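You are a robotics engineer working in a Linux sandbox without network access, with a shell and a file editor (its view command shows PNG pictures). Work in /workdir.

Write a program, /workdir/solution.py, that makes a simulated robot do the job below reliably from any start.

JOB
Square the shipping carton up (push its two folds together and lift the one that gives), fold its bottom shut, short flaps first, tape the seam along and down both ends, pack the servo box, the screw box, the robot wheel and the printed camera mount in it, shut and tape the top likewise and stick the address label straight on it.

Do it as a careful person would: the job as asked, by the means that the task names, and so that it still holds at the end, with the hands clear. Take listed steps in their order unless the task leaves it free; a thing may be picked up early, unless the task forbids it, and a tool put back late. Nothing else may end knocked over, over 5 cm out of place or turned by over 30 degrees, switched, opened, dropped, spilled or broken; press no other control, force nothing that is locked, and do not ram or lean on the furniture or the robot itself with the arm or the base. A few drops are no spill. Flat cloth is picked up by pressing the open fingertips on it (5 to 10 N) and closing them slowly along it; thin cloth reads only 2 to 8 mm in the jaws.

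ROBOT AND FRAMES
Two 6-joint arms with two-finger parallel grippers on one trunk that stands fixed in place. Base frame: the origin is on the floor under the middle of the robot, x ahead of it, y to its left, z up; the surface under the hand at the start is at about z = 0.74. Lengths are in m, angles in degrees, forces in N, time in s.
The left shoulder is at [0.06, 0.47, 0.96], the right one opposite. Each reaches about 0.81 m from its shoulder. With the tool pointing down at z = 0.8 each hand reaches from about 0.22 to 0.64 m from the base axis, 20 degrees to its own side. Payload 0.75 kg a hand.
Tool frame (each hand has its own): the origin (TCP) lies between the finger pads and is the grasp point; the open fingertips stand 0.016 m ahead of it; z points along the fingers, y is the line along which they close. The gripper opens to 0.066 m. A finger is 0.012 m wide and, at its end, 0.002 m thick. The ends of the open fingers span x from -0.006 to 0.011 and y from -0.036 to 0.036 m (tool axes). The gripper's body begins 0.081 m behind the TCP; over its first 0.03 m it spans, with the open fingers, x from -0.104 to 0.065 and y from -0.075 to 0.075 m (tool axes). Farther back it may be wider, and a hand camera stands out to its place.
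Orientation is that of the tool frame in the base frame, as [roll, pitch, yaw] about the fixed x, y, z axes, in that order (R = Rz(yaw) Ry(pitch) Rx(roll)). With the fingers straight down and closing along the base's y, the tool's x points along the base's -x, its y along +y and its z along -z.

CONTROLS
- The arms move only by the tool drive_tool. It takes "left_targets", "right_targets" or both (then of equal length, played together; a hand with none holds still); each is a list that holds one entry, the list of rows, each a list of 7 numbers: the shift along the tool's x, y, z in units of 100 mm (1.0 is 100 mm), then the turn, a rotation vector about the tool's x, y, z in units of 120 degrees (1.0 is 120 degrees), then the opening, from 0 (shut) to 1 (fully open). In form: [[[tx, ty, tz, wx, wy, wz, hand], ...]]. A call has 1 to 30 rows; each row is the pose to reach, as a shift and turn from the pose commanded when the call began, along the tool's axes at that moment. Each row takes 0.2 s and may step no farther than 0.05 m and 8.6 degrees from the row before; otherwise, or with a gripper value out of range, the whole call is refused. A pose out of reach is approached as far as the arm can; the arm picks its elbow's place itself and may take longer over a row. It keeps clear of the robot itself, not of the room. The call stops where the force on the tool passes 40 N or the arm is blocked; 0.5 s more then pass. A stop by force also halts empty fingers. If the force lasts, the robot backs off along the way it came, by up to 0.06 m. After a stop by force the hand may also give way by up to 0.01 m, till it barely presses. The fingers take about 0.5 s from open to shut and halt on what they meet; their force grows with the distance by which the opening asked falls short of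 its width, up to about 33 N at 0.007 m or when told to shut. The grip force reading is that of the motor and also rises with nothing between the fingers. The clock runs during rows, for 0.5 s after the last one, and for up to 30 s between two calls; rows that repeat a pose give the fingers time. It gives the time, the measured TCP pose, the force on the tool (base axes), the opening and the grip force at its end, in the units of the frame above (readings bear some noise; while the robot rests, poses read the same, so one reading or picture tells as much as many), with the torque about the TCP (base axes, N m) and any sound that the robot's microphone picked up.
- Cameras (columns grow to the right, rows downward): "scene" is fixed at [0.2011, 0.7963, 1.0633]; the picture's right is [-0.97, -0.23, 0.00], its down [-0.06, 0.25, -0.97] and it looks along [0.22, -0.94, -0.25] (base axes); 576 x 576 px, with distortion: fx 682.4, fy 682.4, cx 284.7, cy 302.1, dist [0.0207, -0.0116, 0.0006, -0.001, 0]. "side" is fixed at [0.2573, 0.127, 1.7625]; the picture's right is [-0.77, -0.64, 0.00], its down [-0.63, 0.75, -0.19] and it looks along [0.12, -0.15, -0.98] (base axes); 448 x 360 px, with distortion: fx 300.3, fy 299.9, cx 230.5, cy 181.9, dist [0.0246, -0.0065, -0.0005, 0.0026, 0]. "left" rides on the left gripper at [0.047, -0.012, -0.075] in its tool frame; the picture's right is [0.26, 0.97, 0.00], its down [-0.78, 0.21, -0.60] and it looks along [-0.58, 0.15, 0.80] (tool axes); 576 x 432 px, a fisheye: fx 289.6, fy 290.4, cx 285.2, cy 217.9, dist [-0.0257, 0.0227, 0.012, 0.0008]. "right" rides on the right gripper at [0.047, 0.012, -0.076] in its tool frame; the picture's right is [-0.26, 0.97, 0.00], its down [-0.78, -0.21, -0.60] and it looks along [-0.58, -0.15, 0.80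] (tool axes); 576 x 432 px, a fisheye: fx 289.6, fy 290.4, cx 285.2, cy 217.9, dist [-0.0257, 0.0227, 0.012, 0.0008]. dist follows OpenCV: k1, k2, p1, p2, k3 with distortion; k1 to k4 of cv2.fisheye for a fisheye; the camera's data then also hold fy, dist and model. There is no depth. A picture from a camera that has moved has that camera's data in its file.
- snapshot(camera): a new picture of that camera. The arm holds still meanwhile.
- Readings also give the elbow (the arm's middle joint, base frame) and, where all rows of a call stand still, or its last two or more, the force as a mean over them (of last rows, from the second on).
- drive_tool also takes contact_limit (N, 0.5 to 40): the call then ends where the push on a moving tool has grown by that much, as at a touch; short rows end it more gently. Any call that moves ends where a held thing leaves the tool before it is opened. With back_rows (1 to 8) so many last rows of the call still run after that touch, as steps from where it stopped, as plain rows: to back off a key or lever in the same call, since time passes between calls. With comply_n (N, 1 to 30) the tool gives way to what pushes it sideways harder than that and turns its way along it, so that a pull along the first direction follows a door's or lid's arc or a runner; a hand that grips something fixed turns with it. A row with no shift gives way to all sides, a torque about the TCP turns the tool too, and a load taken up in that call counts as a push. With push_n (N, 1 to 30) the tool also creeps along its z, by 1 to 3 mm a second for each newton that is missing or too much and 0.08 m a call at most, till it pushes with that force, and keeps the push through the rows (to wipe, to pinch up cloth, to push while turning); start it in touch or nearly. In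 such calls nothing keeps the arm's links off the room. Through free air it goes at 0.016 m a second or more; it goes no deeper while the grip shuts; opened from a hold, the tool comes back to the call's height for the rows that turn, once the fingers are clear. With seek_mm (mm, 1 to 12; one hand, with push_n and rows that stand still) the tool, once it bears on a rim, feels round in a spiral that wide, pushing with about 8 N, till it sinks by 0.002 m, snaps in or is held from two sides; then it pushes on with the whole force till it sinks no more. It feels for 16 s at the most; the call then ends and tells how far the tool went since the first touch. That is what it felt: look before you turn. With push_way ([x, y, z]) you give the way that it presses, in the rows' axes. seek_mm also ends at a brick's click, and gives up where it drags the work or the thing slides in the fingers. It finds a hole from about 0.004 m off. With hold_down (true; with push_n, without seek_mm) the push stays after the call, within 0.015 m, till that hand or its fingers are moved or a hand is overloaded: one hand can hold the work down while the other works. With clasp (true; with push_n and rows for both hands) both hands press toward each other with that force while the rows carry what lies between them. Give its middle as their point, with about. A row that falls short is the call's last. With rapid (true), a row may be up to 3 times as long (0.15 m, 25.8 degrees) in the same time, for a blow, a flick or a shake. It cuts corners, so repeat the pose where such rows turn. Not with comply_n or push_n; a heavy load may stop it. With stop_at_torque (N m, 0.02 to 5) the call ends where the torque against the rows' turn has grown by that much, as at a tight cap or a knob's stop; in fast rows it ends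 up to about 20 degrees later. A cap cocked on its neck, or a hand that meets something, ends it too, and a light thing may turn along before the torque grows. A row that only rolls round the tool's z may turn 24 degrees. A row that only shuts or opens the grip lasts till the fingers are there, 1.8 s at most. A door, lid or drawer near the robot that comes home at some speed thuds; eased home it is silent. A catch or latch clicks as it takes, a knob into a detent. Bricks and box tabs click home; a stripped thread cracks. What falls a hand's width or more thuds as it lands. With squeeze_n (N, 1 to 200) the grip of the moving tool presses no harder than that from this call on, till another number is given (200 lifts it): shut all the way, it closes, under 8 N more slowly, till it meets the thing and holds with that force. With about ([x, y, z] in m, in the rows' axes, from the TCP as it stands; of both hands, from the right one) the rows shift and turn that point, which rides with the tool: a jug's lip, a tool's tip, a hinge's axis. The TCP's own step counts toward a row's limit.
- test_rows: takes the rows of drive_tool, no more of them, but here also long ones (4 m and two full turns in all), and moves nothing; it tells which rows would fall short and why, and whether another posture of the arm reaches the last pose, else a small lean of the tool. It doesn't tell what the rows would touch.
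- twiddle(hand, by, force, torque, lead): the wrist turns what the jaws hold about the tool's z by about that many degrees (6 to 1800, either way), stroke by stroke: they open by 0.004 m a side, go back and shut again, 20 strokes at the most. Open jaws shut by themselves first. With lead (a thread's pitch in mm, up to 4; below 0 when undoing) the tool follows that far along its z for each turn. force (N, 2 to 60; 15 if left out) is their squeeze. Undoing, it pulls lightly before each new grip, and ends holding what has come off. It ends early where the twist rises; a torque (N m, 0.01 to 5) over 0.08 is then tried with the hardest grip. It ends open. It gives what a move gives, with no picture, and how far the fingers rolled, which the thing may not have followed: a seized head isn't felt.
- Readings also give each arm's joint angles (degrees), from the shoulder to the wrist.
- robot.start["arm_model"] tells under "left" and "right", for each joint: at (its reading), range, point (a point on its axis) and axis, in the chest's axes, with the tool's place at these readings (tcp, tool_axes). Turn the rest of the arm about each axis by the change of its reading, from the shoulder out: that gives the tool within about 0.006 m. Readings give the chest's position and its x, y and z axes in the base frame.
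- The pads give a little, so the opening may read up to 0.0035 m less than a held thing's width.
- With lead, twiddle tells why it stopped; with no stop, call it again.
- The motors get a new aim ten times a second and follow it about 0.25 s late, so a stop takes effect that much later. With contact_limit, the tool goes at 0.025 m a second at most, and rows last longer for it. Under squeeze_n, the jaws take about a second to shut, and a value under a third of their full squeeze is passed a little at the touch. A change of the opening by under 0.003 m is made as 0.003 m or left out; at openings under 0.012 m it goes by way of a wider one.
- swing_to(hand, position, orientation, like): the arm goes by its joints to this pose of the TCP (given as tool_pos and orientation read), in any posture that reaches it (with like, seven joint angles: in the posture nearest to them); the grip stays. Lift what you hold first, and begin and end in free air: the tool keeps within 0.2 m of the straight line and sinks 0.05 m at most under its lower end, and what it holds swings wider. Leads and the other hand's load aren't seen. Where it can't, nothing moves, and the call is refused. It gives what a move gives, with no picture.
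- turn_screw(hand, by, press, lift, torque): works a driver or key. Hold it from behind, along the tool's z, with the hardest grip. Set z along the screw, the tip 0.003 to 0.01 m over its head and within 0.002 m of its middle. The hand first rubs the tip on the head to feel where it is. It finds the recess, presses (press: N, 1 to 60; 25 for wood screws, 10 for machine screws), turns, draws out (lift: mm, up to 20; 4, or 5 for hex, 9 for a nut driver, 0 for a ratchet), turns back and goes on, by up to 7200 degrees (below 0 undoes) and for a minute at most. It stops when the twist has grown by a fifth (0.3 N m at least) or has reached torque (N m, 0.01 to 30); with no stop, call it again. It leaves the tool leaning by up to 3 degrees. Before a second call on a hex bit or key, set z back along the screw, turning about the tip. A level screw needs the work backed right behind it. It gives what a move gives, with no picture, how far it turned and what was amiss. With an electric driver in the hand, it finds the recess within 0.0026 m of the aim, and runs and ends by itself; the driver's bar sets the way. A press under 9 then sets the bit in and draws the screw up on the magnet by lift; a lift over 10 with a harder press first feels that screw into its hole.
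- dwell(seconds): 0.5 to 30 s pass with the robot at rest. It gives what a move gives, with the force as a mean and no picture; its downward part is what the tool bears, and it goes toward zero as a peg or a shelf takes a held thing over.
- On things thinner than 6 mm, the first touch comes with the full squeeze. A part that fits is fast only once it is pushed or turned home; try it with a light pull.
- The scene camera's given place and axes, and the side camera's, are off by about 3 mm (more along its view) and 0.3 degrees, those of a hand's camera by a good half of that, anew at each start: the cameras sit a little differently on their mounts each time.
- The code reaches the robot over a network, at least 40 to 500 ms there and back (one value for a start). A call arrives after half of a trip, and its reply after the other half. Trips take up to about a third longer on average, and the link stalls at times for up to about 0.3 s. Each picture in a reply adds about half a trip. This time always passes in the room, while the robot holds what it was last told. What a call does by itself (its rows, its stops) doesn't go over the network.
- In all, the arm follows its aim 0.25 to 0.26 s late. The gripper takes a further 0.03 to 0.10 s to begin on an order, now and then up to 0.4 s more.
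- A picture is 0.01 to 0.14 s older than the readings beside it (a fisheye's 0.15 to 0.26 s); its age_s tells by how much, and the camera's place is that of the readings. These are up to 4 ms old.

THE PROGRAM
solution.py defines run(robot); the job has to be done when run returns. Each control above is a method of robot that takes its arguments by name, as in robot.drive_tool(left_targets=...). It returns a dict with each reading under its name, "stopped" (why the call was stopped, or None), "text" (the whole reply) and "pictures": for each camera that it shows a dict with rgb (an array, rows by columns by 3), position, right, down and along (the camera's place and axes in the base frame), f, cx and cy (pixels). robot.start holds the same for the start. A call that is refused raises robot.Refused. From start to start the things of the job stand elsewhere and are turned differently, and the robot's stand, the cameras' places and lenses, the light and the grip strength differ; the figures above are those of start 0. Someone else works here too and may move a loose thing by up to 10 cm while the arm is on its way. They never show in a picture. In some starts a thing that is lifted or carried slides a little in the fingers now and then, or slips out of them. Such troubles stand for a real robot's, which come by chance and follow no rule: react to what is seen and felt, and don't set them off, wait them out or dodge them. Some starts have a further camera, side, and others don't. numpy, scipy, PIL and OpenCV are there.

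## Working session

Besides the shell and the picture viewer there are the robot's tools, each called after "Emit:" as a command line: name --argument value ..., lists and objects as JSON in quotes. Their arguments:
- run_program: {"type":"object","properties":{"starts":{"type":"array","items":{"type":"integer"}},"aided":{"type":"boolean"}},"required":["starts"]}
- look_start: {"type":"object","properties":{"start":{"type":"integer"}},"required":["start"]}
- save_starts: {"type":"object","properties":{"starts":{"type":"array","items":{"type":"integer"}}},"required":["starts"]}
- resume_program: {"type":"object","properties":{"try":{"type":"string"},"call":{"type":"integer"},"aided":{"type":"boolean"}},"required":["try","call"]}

Start 0 reads:
time_s: 0.0
left_tool_pos: [0.3255, 0.1376, 0.9882]
left_orientation: [179.3, -0.5, 179.8]
left_ft_force: [0.3, 0.3, 0.5]
left_ft_torque: [-0.01, -0.01, 0.02]
left_finger_gap: 0.066
left_gripper_force: 0.1
left_joint angles: [51.4, 14.3, 0.0, 84.9, 0.0, 81.6, 51.1]
left_elbow: [0.1419, 0.367, 1.2359]
right_tool_pos: [0.3241, -0.1395, 0.9934]
right_orientation: [-179.4, -0.5, -179.7]
right_ft_force: [0.2, 0.1, -0.3]
right_ft_torque: [-0.03, -0.02, -0.05]
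right_finger_gap: 0.066
right_gripper_force: 0.1
right_joint angles: [51.4, 13.7, 0.0, 84.7, 0.1, 82.3, 51.0]
right_elbow: [0.141, -0.3689, 1.2369]
chest position: [0.0002, -0.0001, 0.96]
chest axes: [[1.0, 0.0, 0.0], [0.0, 1.0, 0.0], [0.0, 0.0, 1.0]]
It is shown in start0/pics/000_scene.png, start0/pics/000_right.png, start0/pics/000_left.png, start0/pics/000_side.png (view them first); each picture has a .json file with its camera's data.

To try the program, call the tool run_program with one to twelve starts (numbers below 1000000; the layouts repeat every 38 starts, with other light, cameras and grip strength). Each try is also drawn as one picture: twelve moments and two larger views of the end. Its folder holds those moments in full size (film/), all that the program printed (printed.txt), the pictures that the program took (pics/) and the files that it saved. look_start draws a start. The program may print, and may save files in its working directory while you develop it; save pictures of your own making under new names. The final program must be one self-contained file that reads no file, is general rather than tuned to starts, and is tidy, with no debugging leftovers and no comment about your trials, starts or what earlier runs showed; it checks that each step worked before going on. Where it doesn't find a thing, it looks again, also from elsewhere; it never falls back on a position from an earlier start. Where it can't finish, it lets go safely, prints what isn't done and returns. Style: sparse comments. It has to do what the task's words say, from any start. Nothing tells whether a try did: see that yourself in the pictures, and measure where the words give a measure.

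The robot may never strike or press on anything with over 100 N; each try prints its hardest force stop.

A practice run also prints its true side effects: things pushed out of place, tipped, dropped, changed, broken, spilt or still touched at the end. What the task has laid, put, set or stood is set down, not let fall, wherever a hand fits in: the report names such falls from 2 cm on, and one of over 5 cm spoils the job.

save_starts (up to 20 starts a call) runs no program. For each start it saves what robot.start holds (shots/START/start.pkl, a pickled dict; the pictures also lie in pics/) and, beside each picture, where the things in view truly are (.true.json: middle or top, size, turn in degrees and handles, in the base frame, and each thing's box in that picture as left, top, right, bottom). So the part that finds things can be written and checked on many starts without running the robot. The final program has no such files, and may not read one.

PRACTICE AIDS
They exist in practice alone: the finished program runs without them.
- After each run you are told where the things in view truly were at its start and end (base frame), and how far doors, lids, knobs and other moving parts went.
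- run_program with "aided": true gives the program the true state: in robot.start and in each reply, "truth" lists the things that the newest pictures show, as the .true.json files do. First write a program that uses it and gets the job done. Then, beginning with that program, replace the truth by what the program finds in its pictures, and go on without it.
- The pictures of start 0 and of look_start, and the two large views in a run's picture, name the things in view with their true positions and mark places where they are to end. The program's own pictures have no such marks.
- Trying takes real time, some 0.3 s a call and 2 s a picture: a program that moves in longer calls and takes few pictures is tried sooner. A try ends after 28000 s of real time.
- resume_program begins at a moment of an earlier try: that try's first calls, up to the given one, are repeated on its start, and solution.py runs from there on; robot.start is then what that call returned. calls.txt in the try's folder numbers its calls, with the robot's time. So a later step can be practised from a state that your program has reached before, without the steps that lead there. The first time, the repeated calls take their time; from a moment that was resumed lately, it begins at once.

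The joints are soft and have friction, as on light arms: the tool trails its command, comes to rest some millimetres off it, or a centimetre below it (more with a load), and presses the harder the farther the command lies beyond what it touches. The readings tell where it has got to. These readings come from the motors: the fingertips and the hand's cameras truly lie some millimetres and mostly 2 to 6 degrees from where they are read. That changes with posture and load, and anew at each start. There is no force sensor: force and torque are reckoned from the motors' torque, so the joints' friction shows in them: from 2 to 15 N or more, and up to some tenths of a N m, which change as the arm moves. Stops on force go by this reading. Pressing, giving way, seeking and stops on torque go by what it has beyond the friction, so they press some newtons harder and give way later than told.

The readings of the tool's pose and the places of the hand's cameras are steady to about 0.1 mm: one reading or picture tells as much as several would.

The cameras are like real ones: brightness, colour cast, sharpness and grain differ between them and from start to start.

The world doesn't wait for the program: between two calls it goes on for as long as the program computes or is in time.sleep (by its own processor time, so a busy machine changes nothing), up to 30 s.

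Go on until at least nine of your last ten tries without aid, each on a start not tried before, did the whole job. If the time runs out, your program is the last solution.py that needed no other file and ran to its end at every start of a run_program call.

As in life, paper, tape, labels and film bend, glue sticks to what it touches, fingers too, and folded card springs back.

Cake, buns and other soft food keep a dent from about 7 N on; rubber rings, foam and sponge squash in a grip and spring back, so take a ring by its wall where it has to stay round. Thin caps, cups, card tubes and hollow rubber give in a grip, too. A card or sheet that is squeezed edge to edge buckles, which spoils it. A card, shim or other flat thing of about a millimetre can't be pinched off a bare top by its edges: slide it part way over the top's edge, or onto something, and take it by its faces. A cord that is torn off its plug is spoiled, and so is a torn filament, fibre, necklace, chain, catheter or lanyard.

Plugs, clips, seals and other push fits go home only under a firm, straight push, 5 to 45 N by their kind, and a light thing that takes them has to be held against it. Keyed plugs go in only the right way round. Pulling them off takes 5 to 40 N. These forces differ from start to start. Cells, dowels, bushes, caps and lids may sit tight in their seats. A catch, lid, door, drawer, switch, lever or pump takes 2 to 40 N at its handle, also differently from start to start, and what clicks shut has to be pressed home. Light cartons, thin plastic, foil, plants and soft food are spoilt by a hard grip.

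```bash
cd /workdir; ls -laR . | head -50; nproc; free -g; python3 --version
```

```text
.:
total 16
drwxr-xr-x  4 agent agent 4096 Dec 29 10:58 .
drwxr-xr-x 22 root  root  4096 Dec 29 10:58 ..
drwxr-xr-x  2 agent agent 4096 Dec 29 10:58 pics
drwxr-xr-x  3 agent agent 4096 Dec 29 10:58 start0

./pics:
total 8
drwxr-xr-x 2 agent agent 4096 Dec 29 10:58 .
drwxr-xr-x 4 agent agent 4096 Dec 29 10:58 ..

./start0:
total 12
drwxr-xr-x 3 agent agent 4096 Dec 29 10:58 .
drwxr-xr-x 4 agent agent 4096 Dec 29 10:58 ..
drwxr-xr-x 2 agent agent 4096 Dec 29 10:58 pics

./start0/pics:
total 1404
drwxr-xr-x 2 agent agent   4096 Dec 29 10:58 .
drwxr-xr-x 3 agent agent   4096 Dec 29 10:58 ..
-rw-r--r-- 1 agent agent    272 Jan  1  1970 000_left.json
-rw-r--r-- 1 agent agent 334043 Jan  1  1970 000_left.png
-rw-r--r-- 1 agent agent    275 Jan  1  1970 000_right.json
-rw-r--r-- 1 agent agent 321011 Jan  1  1970 000_right.png
-rw-r--r-- 1 agent agent    276 Jan  1  1970 000_scene.json
-rw-r--r-- 1 agent agent 500680 Jan  1  1970 000_scene.png
-rw-r--r-- 1 agent agent    274 Jan  1  1970 000_side.json
-rw-r--r-- 1 agent agent 246677 Jan  1  1970 000_side.png
2
               total        used        free      shared  buff/cache   available
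Mem:               3           0           3           0           0           3
Swap:              0           0           0
Python 3.13.15
```

View /workdir/start0/pics/000_scene.png

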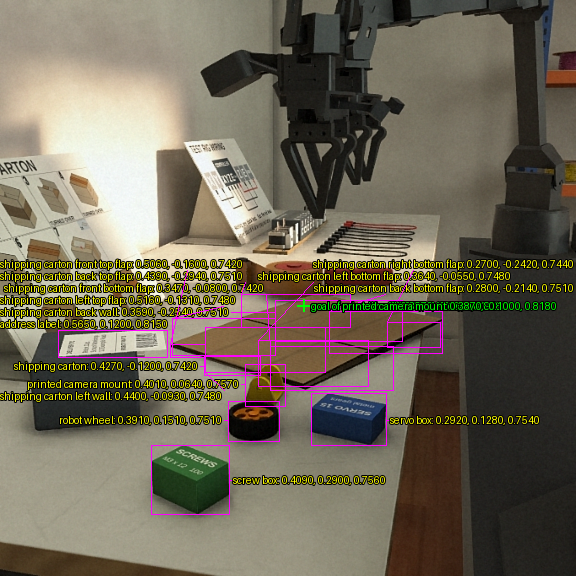

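View /workdir/start0/pics/000_side.png

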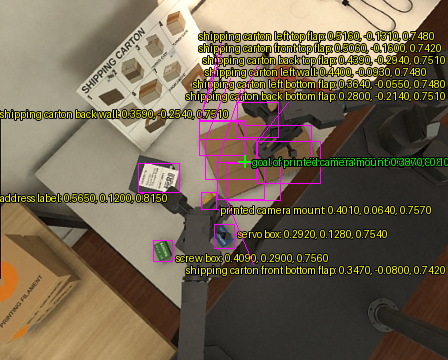

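View /workdir/start0/pics/000_left.png

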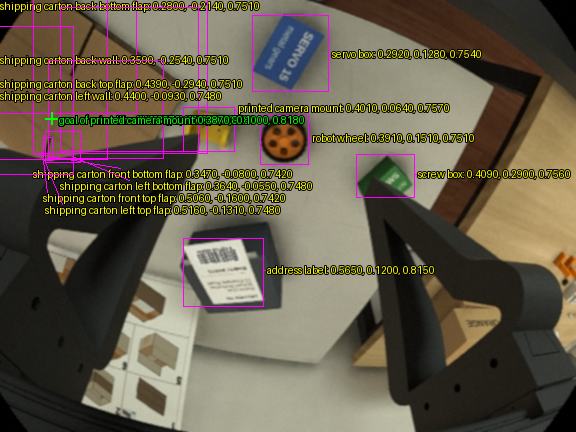

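View /workdir/start0/pics/000_right.png

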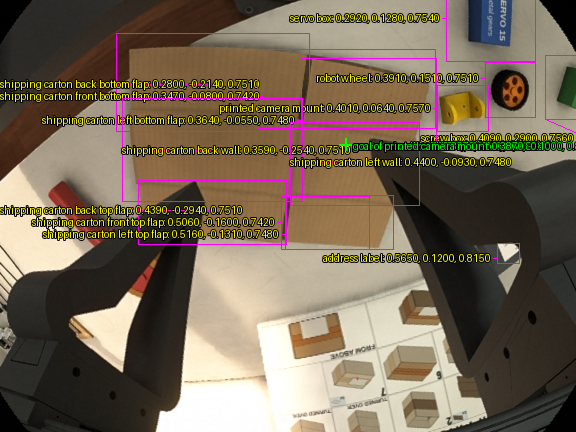

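Emit:
save_starts --starts '[0,1,2,3,4,5,6,7,8,9,10,11,12,13,14,15,16,17,18,19]'

```text
shots/0: start.pkl, pics/000_scene.true.json, pics/000_right.true.json, pics/000_left.true.json, pics/000_side.true.json
shots/1: start.pkl, pics/000_scene.true.json, pics/000_right.true.json, pics/000_left.true.json, pics/000_side.true.json
shots/2: start.pkl, pics/000_scene.true.json, pics/000_right.true.json, pics/000_left.true.json, pics/000_side.true.json
shots/3: start.pkl, pics/000_scene.true.json, pics/000_right.true.json, pics/000_left.true.json, pics/000_side.true.json
shots/4: start.pkl, pics/000_scene.true.json, pics/000_right.true.json, pics/000_left.true.json, pics/000_side.true.json
shots/5: start.pkl, pics/000_scene.true.json, pics/000_right.true.json, pics/000_left.true.json, pics/000_side.true.json
shots/6: start.pkl, pics/000_scene.true.json, pics/000_right.true.json, pics/000_left.true.json, pics/000_side.true.json
shots/7: start.pkl, pics/000_scene.true.json, pics/000_right.true.json, pics/000_left.true.json, pics/000_side.true.json
shots/8: start.pkl, pics/000_scene.true.json, pics/000_right.true.json, pics/000_left.true.json, pics/000_side.true.json
shots/9: start.pkl, pics/000_scene.true.json, pics/000_right.true.json, pics/000_left.true.json, pics/000_side.true.json
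shots/10: start.pkl, pics/000_scene.true.json, pics/000_right.true.json, pics/000_left.true.json, pics/000_side.true.json
shots/11: start.pkl, pics/000_scene.true.json, pics/000_right.true.json, pics/000_left.true.json, pics/000_side.true.json
shots/12: start.pkl, pics/000_scene.true.json, pics/000_right.true.json, pics/000_left.true.json, pics/000_side.true.json
shots/13: start.pkl, pics/000_scene.true.json, pics/000_right.true.json, pics/000_left.true.json, pics/000_side.true.json
shots/14: start.pkl, pics/000_scene.true.json, pics/000_right.true.json, pics/000_left.true.json, pics/000_side.true.json
shots/15: start.pkl, pics/000_scene.true.json, pics/000_right.true.json, pics/000_left.true.json, pics/000_side.true.json
shots/16: start.pkl, pics/000_scene.true.json, pics/000_right.true.json, pics/000_left.true.json, pics/000_side.true.json
shots/17: start.pkl, pics/000_scene.true.json, pics/000_right.true.json, pics/000_left.true.json, pics/000_side.true.json
shots/18: start.pkl, pics/000_scene.true.json, pics/000_right.true.json, pics/000_left.true.json, pics/000_side.true.json
shots/19: start.pkl, pics/000_scene.true.json, pics/000_right.true.json, pics/000_left.true.json, pics/000_side.true.json
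```

```bash
cd /workdir; cat start0/pics/*.json; python3 -c "import cv2, scipy, numpy; print(cv2.__version__, scipy.__version__, numpy.__version__)"; pip list 2>/dev/null
```

```text
{"position": [0.2786, 0.1247, 1.063], "right": [-0.2515, 0.9678, 0.0136], "down": [0.7814, 0.1947, 0.5929], "along": [0.5712, 0.1597, -0.8052], "f": 289.6, "cx": 285.2, "cy": 217.9, "fy": 290.4, "dist": [-0.0257, 0.0227, 0.012, 0.0008], "model": "fisheye", "age_s": 0.166}{"position": [0.2777, -0.126, 1.0699], "right": [0.2521, 0.9677, -0.0115], "down": [0.7814, -0.1965, 0.5923], "along": [0.5709, -0.1583, -0.8056], "f": 289.6, "cx": 285.2, "cy": 217.9, "fy": 290.4, "dist": [-0.0257, 0.0227, 0.012, 0.0008], "model": "fisheye", "age_s": 0.173}{"position": [0.2011, 0.7963, 1.0633], "right": [-0.9729, -0.2312, 0.0], "down": [-0.0589, 0.2479, -0.967], "along": [0.2235, -0.9408, -0.2548], "f": 682.4, "cx": 284.7, "cy": 302.1, "fy": 682.4, "dist": [0.0207, -0.0116, 0.0006, -0.001, 0], "model": "radial", "age_s": 0.096}{"position": [0.2573, 0.127, 1.7625], "right": [-0.7665, -0.6423, 0.0], "down": [-0.63, 0.7518, -0.1946], "along": [0.125, -0.1491, -0.9809], "f": 300.3, "cx": 230.5, "cy": 181.9, "fy": 299.9, "dist": [0.0246, -0.0065, -0.0005, 0.0026, 0], "model": "radial", "age_s": 0.042}4.12.0 1.16.1 2.3.5
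```

```bash
cd /workdir; ls shots/0 shots/0/pics; cat shots/0/pics/000_scene.true.json; echo; python3 -c "
import pickle
s=pickle.load(open('shots/0/start.pkl','rb'))
for k,v in s.items():
    if k=='pictures':
        for c,p in v.items():
            print(c,{kk:(vv if kk!='rgb' else vv.shape) for kk,vv in p.items()})
    else: print(k,v)
"
```

```text
shots/0:
pics
start.pkl

shots/0/pics:
000_left.json
000_left.png
000_left.true.json
000_right.json
000_right.png
000_right.true.json
000_scene.json
000_scene.png
000_scene.true.json
000_side.json
000_side.png
000_side.true.json
{"time_s": 0.0, "things": [{"name": "shipping carton", "centre": [0.427, -0.12, 0.742], "size": [0.21, 0.101, 0.004], "yaw": -117.0, "tilt": 0, "foot_top_z": [0.74, 0.743], "box": [204, 356, 260, 375]}, {"name": "servo box", "centre": [0.292, 0.128, 0.754], "size": [0.068, 0.046, 0.028], "yaw": -13.0, "tilt": 0, "foot_top_z": [0.74, 0.768], "box": [311, 393, 386, 445]}, {"name": "shipping carton inside", "top": [0.387, -0.1, 0.818], "size": [0.198, 0.138], "yaw": -117.0}, {"name": "screw box", "centre": [0.409, 0.29, 0.756], "size": [0.056, 0.04, 0.032], "yaw": 156.0, "tilt": 0, "foot_top_z": [0.74, 0.772], "box": [151, 445, 229, 514]}, {"name": "robot wheel", "centre": [0.391, 0.151, 0.751], "size": [0.053, 0.053, 0.022], "yaw": 16.0, "tilt": 0, "foot_top_z": [0.74, 0.762], "box": [228, 401, 279, 441]}, {"name": "printed camera mount", "centre": [0.401, 0.064, 0.757], "size": [0.048, 0.036, 0.035], "yaw": 89.0, "tilt": 0, "foot_top_z": [0.74, 0.775], "box": [245, 364, 285, 406]}, {"name": "address label", "centre": [0.565, 0.12, 0.815], "size": [0.076, 0.114, 0.0], "yaw": -64.0, "tilt": 0, "foot_top_z": [0.814, 0.816], "box": [58, 330, 167, 357]}, {"name": "shipping carton back bottom flap", "centre":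 [0.28, -0.214, 0.751], "handles": [[0.238, -0.231, 0.751]], "moves": "turns", "axis": [-0.45, -0.89, 0.0], "pivot": [0.314, -0.231, 0.751], "now": 0.0, "shut_open": [90.0, 0.0], "box": [329, 311, 442, 353]}, {"name": "shipping carton front bottom flap", "centre": [0.347, -0.08, 0.742], "handles": [[0.336, -0.036, 0.742]], "moves": "turns", "axis": [0.45, 0.89, 0.0], "pivot": [0.381, -0.097, 0.742], "now": 0.0, "shut_open": [90.0, 0.0], "box": [270, 346, 393, 390]}, {"name": "shipping carton left bottom flap", "centre": [0.364, -0.055, 0.748], "handles": [[0.327, -0.063, 0.749]], "moves": "turns", "axis": [-0.45, -0.89, 0.03], "pivot": [0.398, -0.072, 0.748], "now": 0.0, "shut_open": [90.0, 0.0], "box": [258, 340, 368, 386]}, {"name": "shipping carton back wall", "centre": [0.359, -0.254, 0.751], "moves": "turns", "axis": [-0.89, 0.45, 0.0], "pivot": [0.312, -0.348, 0.749], "now": 178.0, "shut_open": [90.0, 0.0], "box": [275, 300, 402, 341]}, {"name": "shipping carton right bottom flap", "centre": [0.27, -0.242, 0.744], "handles": [[0.254, -0.208, 0.744]], "moves": "turns", "axis": [0.45, 0.89, -0.03], "pivot": [0.304, -0.26, 0.744], "now": -0.0, "shut_open": [90.0, 0.0], "box": [387, 322, 440, 347]}, {"name": "shipping carton left wall", "centre": [0.44, -0.093, 0.748], "moves": "turns", "axis": [-0.89, 0.45, 0.0], "pivot": [0.406, -0.16, 0.749], "now": 2.0, "shut_open": [90.0, 0.0], "box": [205, 327, 325, 372]}, {"name": "shipping carton back top flap", "centre": [0.439, -0.294, 0.751], "handles": [[0.465, -0.307, 0.751]], "moves": "turns", "axis": [0.45, 0.89, 0.0], "pivot": [0.405, -0.276, 0.751], "now": 0.0, "shut_open": [90.0, 0.0], "box": [241, 294, 350, 327]}, {"name": "shipping carton front top flap", "centre": [0.506, -0.16, 0.742], "handles": [[0.533, -0.173,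 0.742]], "moves": "turns", "axis": [-0.45, -0.89, 0.0], "pivot": [0.472, -0.142, 0.742], "now": 0.0, "shut_open": [90.0, 0.0], "box": [170, 344, 205, 357]}, {"name": "shipping carton left top flap", "centre": [0.516, -0.131, 0.748], "handles": [[0.543, -0.144, 0.748]], "moves": "turns", "axis": [0.45, 0.89, -0.03], "pivot": [0.482, -0.114, 0.748], "now": 0.0, "shut_open": [90.0, 0.0], "box": [172, 318, 275, 355]}]}
stopped None
text time_s: 0.0
left_tool_pos: [0.3255, 0.1376, 0.9882]
left_orientation: [179.3, -0.5, 179.8]
left_ft_force: [0.3, 0.3, 0.5]
left_ft_torque: [-0.01, -0.01, 0.02]
left_finger_gap: 0.066
left_gripper_force: 0.1
left_joint angles: [51.4, 14.3, 0.0, 84.9, 0.0, 81.6, 51.1]
left_elbow: [0.1419, 0.367, 1.2359]
right_tool_pos: [0.3241, -0.1395, 0.9934]
right_orientation: [-179.4, -0.5, -179.7]
right_ft_force: [0.2, 0.1, -0.3]
right_ft_torque: [-0.03, -0.02, -0.05]
right_finger_gap: 0.066
right_gripper_force: 0.1
right_joint angles: [51.4, 13.7, 0.0, 84.7, 0.1, 82.3, 51.0]
right_elbow: [0.141, -0.3689, 1.2369]
chest position: [0.0002, -0.0001, 0.96]
chest axes: [[1.0, 0.0, 0.0], [0.0, 1.0, 0.0], [0.0, 0.0, 1.0]]
time_s 0.0
left_tool_pos [0.3255, 0.1376, 0.9882]
left_orientation [179.3, -0.5, 179.8]
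left_ft_force [0.3, 0.3, 0.5]
left_ft_torque [-0.01, -0.01, 0.02]
left_finger_gap 0.066
left_gripper_force 0.1
left_joint angles [51.4, 14.3, 0.0, 84.9, 0.0, 81.6, 51.1]
left_elbow [0.1419, 0.367, 1.2359]
right_tool_pos [0.3241, -0.1395, 0.9934]
right_orientation [-179.4, -0.5, -179.7]
right_ft_force [0.2, 0.1, -0.3]
right_ft_torque [-0.03, -0.02, -0.05]
right_finger_gap 0.066
right_gripper_force 0.1
right_joint angles [51.4, 13.7, 0.0, 84.7, 0.1, 82.3, 51.0]
right_elbow [0.141, -0.3689, 1.2369]
chest position [0.0002, -0.0001, 0.96]
chest axes [[1.0, 0.0, 0.0], [0.0, 1.0, 0.0], [0.0, 0.0, 1.0]]
scene {'position': array([0.2011, 0.7963, 1.0633]), 'right': array([-0.9729, -0.2312,  0.    ]), 'down': array([-0.0589,  0.2479, -0.967 ]), 'along': array([ 0.2235, -0.9408, -0.2548]), 'f': 682.4, 'cx': 284.7, 'cy': 302.1, 'fy': 682.4, 'dist': array([ 0.0207, -0.0116,  0.0006, -0.001 ,  0.    ]), 'model': 'radial', 'age_s': 0.096, 'rgb': (576, 576, 3)}
right {'position': array([ 0.2777, -0.126 ,  1.0699]), 'right': array([ 0.2521,  0.9677, -0.0115]), 'down': array([ 0.7814, -0.1965,  0.5923]), 'along': array([ 0.5709, -0.1583, -0.8056]), 'f': 289.6, 'cx': 285.2, 'cy': 217.9, 'fy': 290.4, 'dist': array([-0.0257,  0.0227,  0.012 ,  0.0008]), 'model': 'fisheye', 'age_s': 0.173, 'rgb': (432, 576, 3)}
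left {'position': array([0.2786, 0.1247, 1.063 ]), 'right': array([-0.2515,  0.9678,  0.0136]), 'down': array([0.7814, 0.1947, 0.5929]), 'along': array([ 0.5712,  0.1597, -0.8052]), 'f': 289.6, 'cx': 285.2, 'cy': 217.9, 'fy': 290.4, 'dist': array([-0.0257,  0.0227,  0.012 ,  0.0008]), 'model': 'fisheye', 'age_s': 0.166, 'rgb': (432, 576, 3)}
side {'position': array([0.2573, 0.127 , 1.7625]), 'right': array([-0.7665, -0.6423,  0.    ]), 'down': array([-0.63  ,  0.7518, -0.1946]), 'along': array([ 0.125 , -0.1491, -0.9809]), 'f': 300.3, 'cx': 230.5, 'cy': 181.9, 'fy': 299.9, 'dist': array([ 0.0246, -0.0065, -0.0005,  0.0026,  0.    ]), 'model': 'radial', 'age_s': 0.042, 'rgb': (360, 448, 3)}
arm_model {'left': {'at': [51.39, 14.34, 0.0, 84.88, 0.01, 81.63, 51.13], 'range': [[-175.0, 175.0], [-104.0, 70.0], [0.0, 0.0], [2.0, 178.0], [-175.0, 175.0], [-105.0, 126.0], [-175.0, 175.0]], 'point': [[0.06, 0.47, -0.048], [0.06, 0.47, 0.0], [0.06, 0.47, 0.0], [0.1424, 0.3668, 0.2759], [0.2655, 0.2126, 0.2439], [0.3271, 0.1354, 0.2278], [0.3262, 0.1366, 0.1231]], 'axis': [[0.0, 0.0, -1.0], [0.7815, 0.624, 0.0], [0.0, 0.0, 0.0], [0.7815, 0.624, 0.0], [-0.6159, 0.7714, 0.1602], [0.7815, 0.624, -0.0001], [0.0093, -0.0115, 0.9999]], 'slides': [False, False, False, False, False, False, False], 'tcp': [0.3254, 0.1377, 0.0281], 'tool_axes': [[-1.0, 0.0038, 0.0085], [0.0039, 0.9999, 0.0114], [-0.0085, 0.0115, -0.9999]]}, 'right': {'at': [51.36, 13.71, 0.0, 84.74, 0.05, 82.34, 51.05], 'range': [[-175.0, 175.0], [-104.0, 70.0], [0.0, 0.0], [2.0, 178.0], [-175.0, 175.0], [-105.0, 126.0], [-175.0, 175.0]], 'point': [[0.06, -0.47, -0.048], [0.06, -0.47, 0.0], [0.06, -0.47, 0.0], [0.1405, -0.3693, 0.2773], [0.2641, -0.2148, 0.248], [0.3258, -0.1375, 0.2333], [0.3249, -0.1386, 0.1285]], 'axis': [[0.0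, 0.0, 1.0], [-0.7811, 0.6244, 0.0], [0.0, 0.0, 0.0], [-0.7811, 0.6244, 0.0], [0.6177, 0.7726, -0.1469], [-0.781, 0.6245, 0.0009], [-0.0092, -0.0101, -0.9999]], 'slides': [False, False, False, False, False, False, False], 'tcp': [0.3241, -0.1395, 0.0335], 'tool_axes': [[-1.0, -0.0045, 0.0085], [-0.0046, 0.9999, -0.0101], [-0.0084, -0.0101, -0.9999]]}}
```

View /workdir/shots/0/pics/000_scene.png

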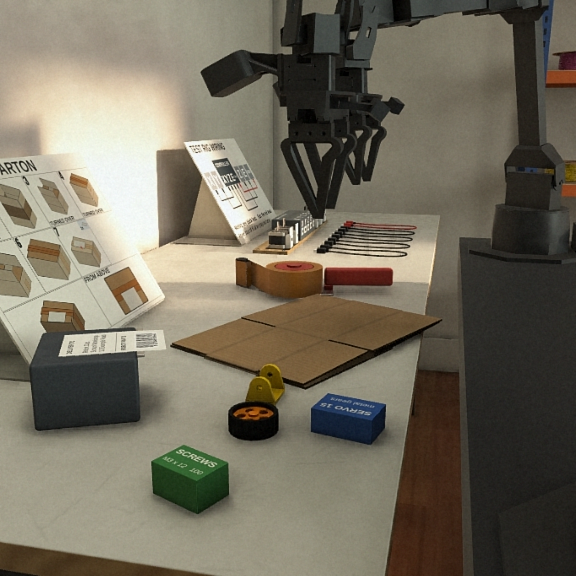

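```bash
cd /workdir; mkdir -p v; cat > tools.py <<'EOF'
import cv2, numpy as np, json, pickle, glob, os
def mont(files, out, cols=3, scale=1.0, labels=None):
    ims=[cv2.imread(f) if isinstance(f,str) else f for f in files]
    ims=[cv2.resize(i,None,fx=scale,fy=scale,interpolation=cv2.INTER_CUBIC if scale>1 else cv2.INTER_AREA) if scale!=1 else i.copy() for i in ims]
    h=max(i.shape[0] for i in ims); w=max(i.shape[1] for i in ims)
    rows=(len(ims)+cols-1)//cols
    M=np.zeros((rows*h,cols*w,3),np.uint8)
    for k,i in enumerate(ims):
        if labels: cv2.putText(i,str(labels[k]),(4,16),cv2.FONT_HERSHEY_SIMPLEX,0.5,(0,255,255),1)
        M[(k//cols)*h:(k//cols)*h+i.shape[0],(k%cols)*w:(k%cols)*w+i.shape[1]]=i
    cv2.imwrite(out,M)
EOF
python3 -c "
from tools import *
mont([f'shots/{i}/pics/000_scene.png' for i in range(1,10)],'v/a.png',3,0.85,range(1,10))
mont([f'shots/{i}/pics/000_side.png' for i in range(0,12)],'v/b.png',4,1.0,range(0,12))
"
```

```text
(no output)
```

View /workdir/v/a.png

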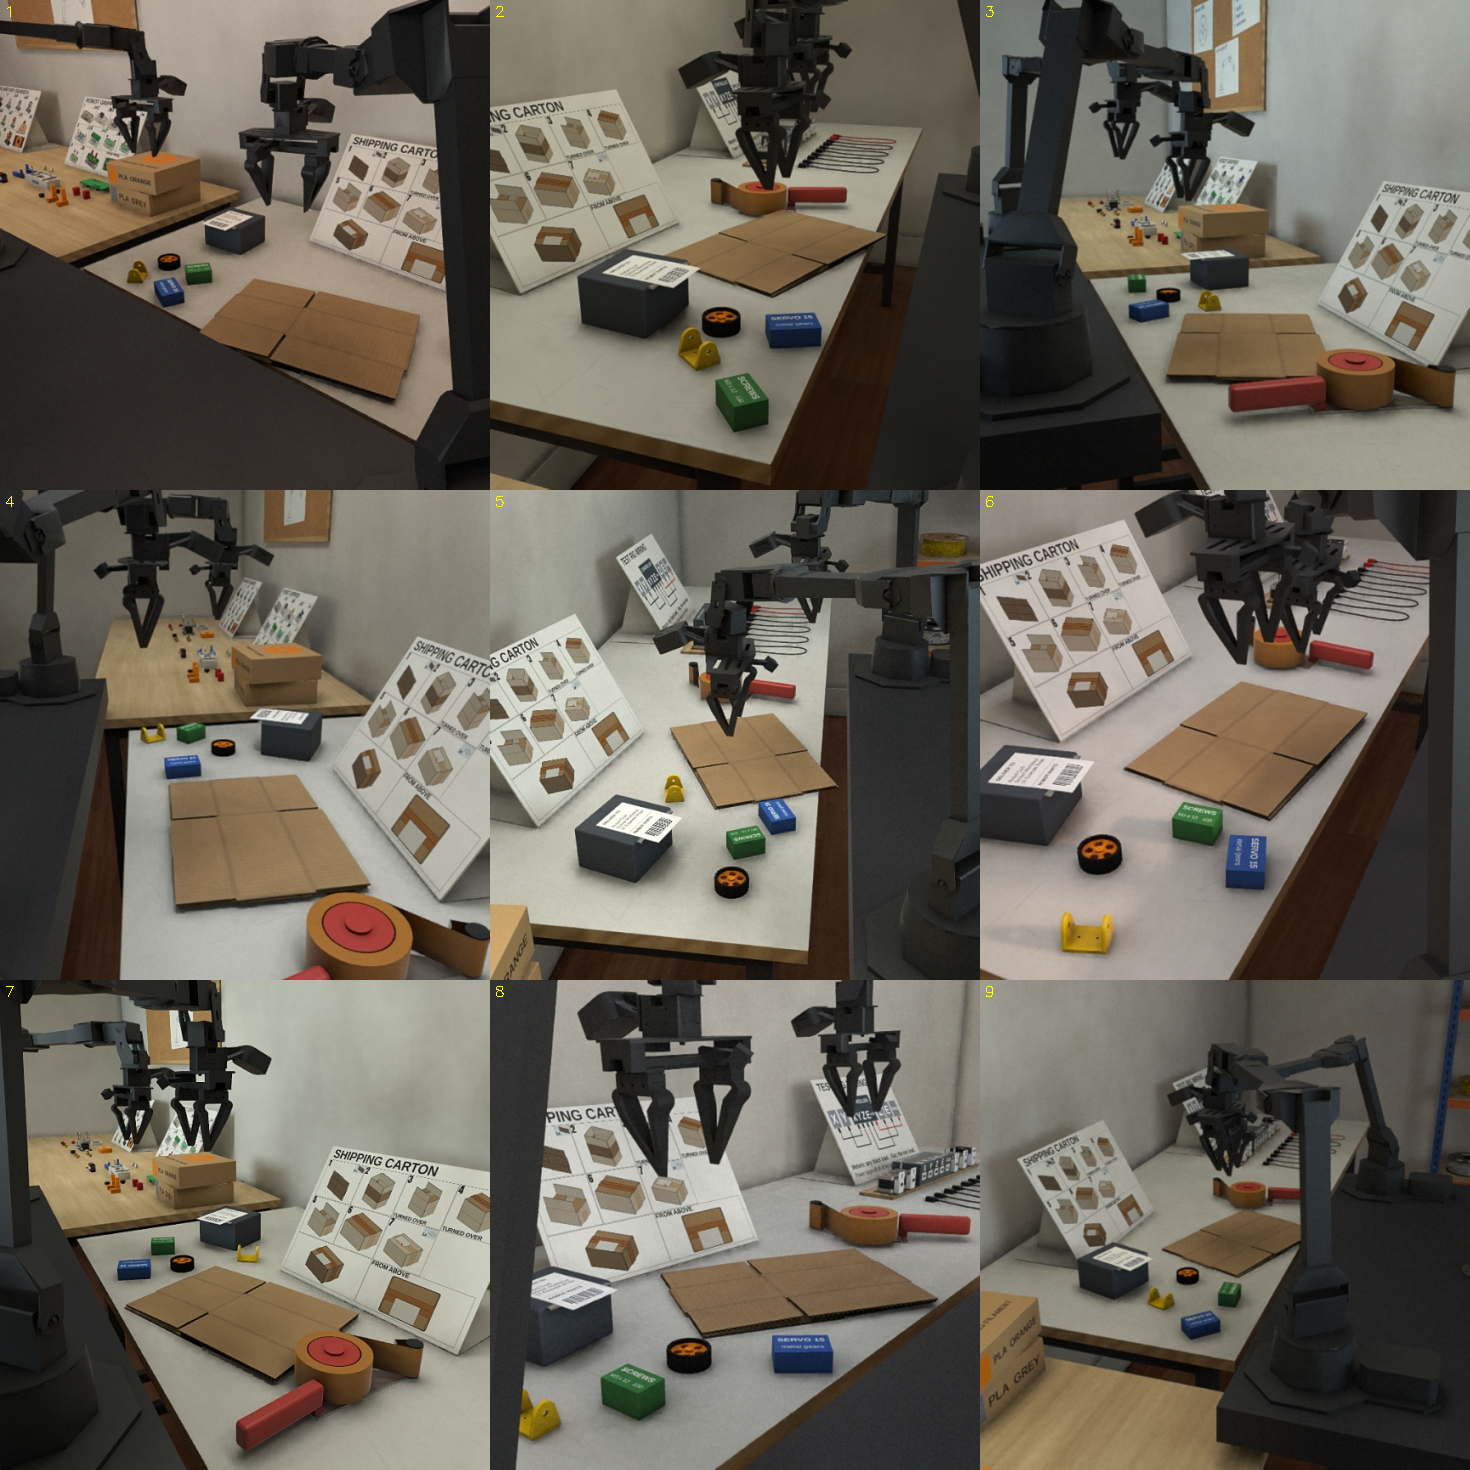

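View /workdir/v/b.png

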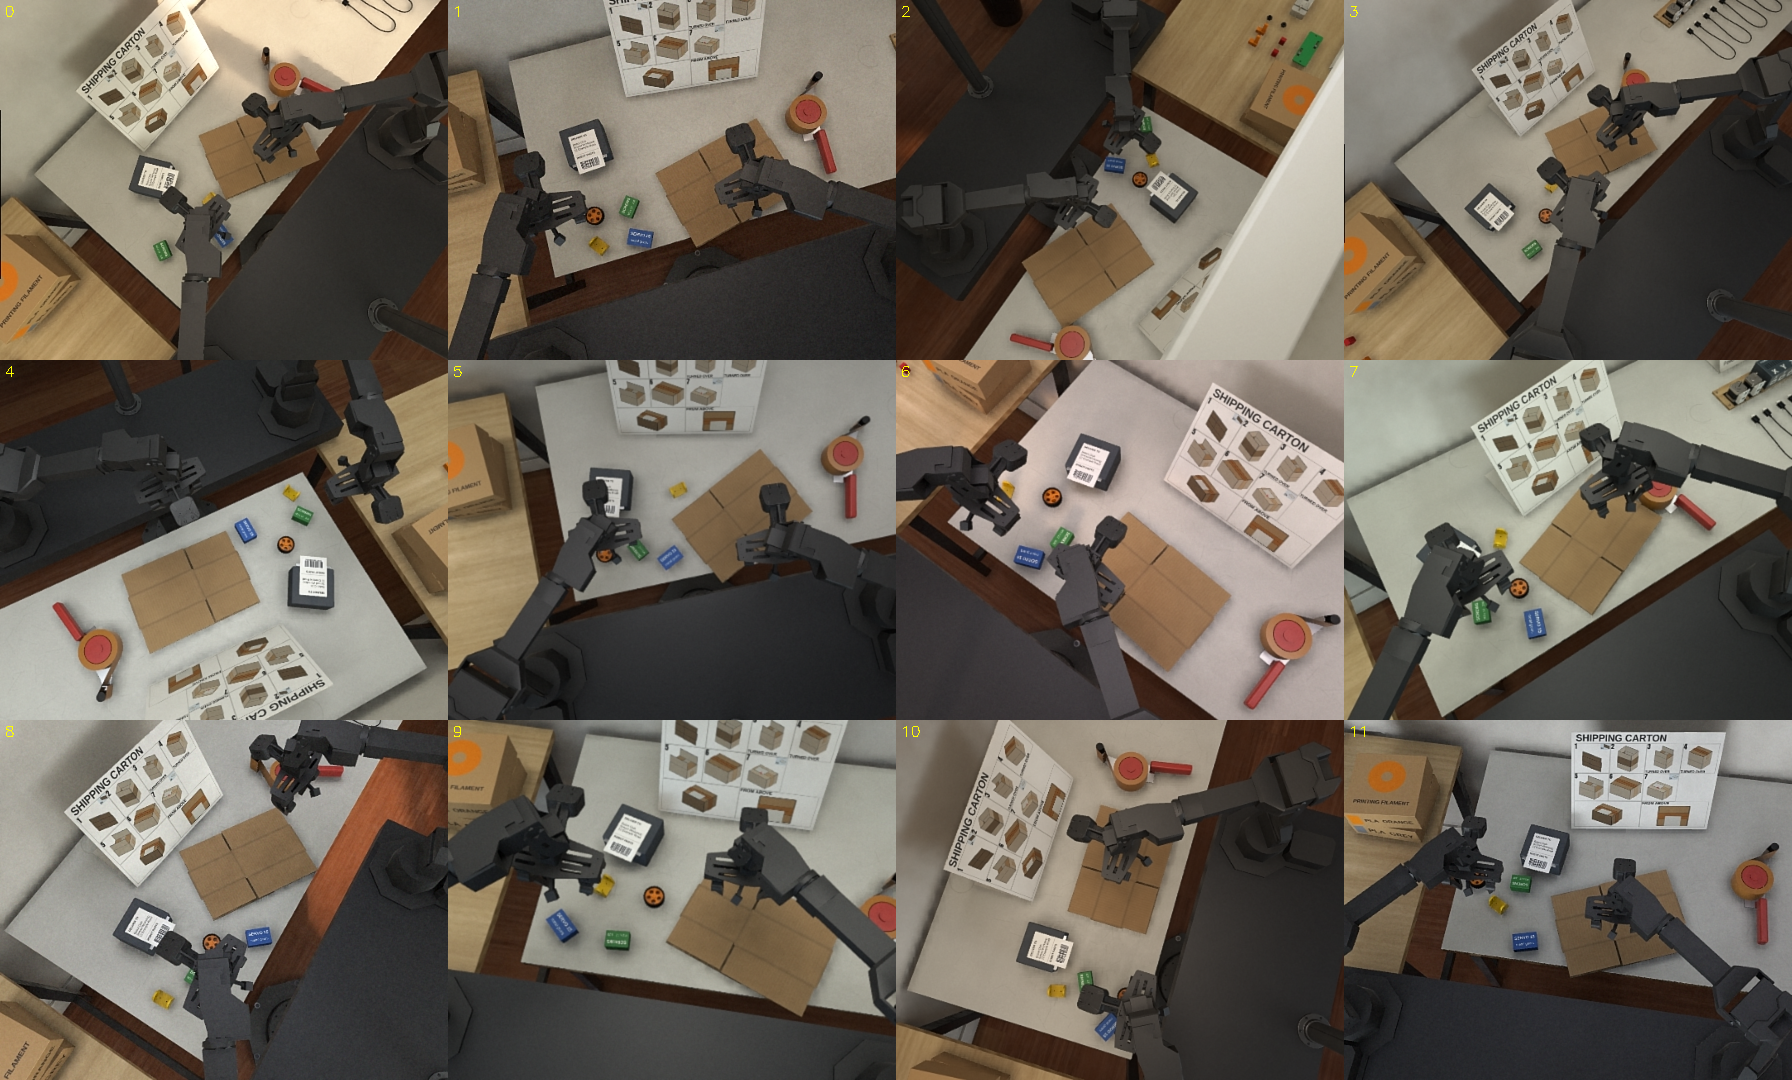

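Emit:
save_starts --starts '[20,21,22,23,24,25,26,27,28,29,30,31,32,33,34,35,36,37]'

```text
shots/20: start.pkl, pics/000_scene.true.json, pics/000_right.true.json, pics/000_left.true.json, pics/000_side.true.json
shots/21: start.pkl, pics/000_scene.true.json, pics/000_right.true.json, pics/000_left.true.json, pics/000_side.true.json
shots/22: start.pkl, pics/000_scene.true.json, pics/000_right.true.json, pics/000_left.true.json, pics/000_side.true.json
shots/23: start.pkl, pics/000_scene.true.json, pics/000_right.true.json, pics/000_left.true.json, pics/000_side.true.json
shots/24: start.pkl, pics/000_scene.true.json, pics/000_right.true.json, pics/000_left.true.json, pics/000_side.true.json
shots/25: start.pkl, pics/000_scene.true.json, pics/000_right.true.json, pics/000_left.true.json, pics/000_side.true.json
shots/26: start.pkl, pics/000_scene.true.json, pics/000_right.true.json, pics/000_left.true.json, pics/000_side.true.json
shots/27: start.pkl, pics/000_scene.true.json, pics/000_right.true.json, pics/000_left.true.json, pics/000_side.true.json
shots/28: start.pkl, pics/000_scene.true.json, pics/000_right.true.json, pics/000_left.true.json, pics/000_side.true.json
shots/29: start.pkl, pics/000_scene.true.json, pics/000_right.true.json, pics/000_left.true.json, pics/000_side.true.json
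shots/30: start.pkl, pics/000_scene.true.json, pics/000_right.true.json, pics/000_left.true.json, pics/000_side.true.json
shots/31: start.pkl, pics/000_scene.true.json, pics/000_right.true.json, pics/000_left.true.json, pics/000_side.true.json
shots/32: start.pkl, pics/000_scene.true.json, pics/000_right.true.json, pics/000_left.true.json, pics/000_side.true.json
shots/33: start.pkl, pics/000_scene.true.json, pics/000_right.true.json, pics/000_left.true.json, pics/000_side.true.json
shots/34: start.pkl, pics/000_scene.true.json, pics/000_right.true.json, pics/000_left.true.json, pics/000_side.true.json
shots/35: start.pkl, pics/000_scene.true.json, pics/000_right.true.json, pics/000_left.true.json, pics/000_side.true.json
shots/36: start.pkl, pics/000_scene.true.json, pics/000_right.true.json, pics/000_left.true.json, pics/000_side.true.json
shots/37: start.pkl, pics/000_scene.true.json, pics/000_right.true.json, pics/000_left.true.json, pics/000_side.true.json
```

```bash
cd /workdir; cat > tab.py <<'EOF'
from tools import *
names=set()
for i in range(38):
    T={}
    for f in glob.glob(f'shots/{i}/pics/*.true.json'):
        for t in json.load(open(f))['things']:
            T[t['name']]=t; names.add(t['name'])
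    s=pickle.load(open(f'shots/{i}/start.pkl','rb'))
    c=T['shipping carton']
    def g(n):
        t=T.get(n)
        return '%.2f %5.2f %4d'%(t['centre'][0],t['centre'][1],t.get('yaw',0)) if t else '   --   '
    print(i,g('shipping carton'),c['size'],T['shipping carton inside']['size'] if 'shipping carton inside' in T else None,c['foot_top_z'][0],'|L',g('address label'),'|G',g('tape gun'),'|',g('servo box'),'|',g('screw box'),'|',g('robot wheel'),'|',g('printed camera mount'), len(s['pictures']), s['left_tool_pos'][:2])
print(names)
EOF
python3 tab.py
```

```text
0 0.43 -0.12 -117 [0.21, 0.101, 0.004] [0.198, 0.138] 0.74 |L 0.56  0.12  -64 |G    --    | 0.29  0.13  -13 | 0.41  0.29  156 | 0.39  0.15   16 | 0.40  0.06   89 4 [0.3255, 0.1376]
1 0.39 -0.04  -77 [0.21, 0.101, 0.004] [0.198, 0.138] 0.74 |L 0.59  0.25  -87 |G    --    | 0.32  0.18 -115 | 0.41  0.18  -37 | 0.42  0.29   68 | 0.33  0.30   37 4 [0.3862, 0.2984]
2 0.47 -0.22 -112 [0.21, 0.101, 0.004] [0.198, 0.138] 0.74 |L 0.53  0.04  -96 |G    --    | 0.32  0.04 -155 | 0.33  0.22  131 | 0.42  0.04  156 | 0.42  0.13  142 4 [0.347, 0.0552]Traceback (most recent call last):
  File "/workdir/tab.py", line 9, in <module>
    c=T['shipping carton']
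      ~^^^^^^^^^^^^^^^^^^^
KeyError: 'shipping carton'
```

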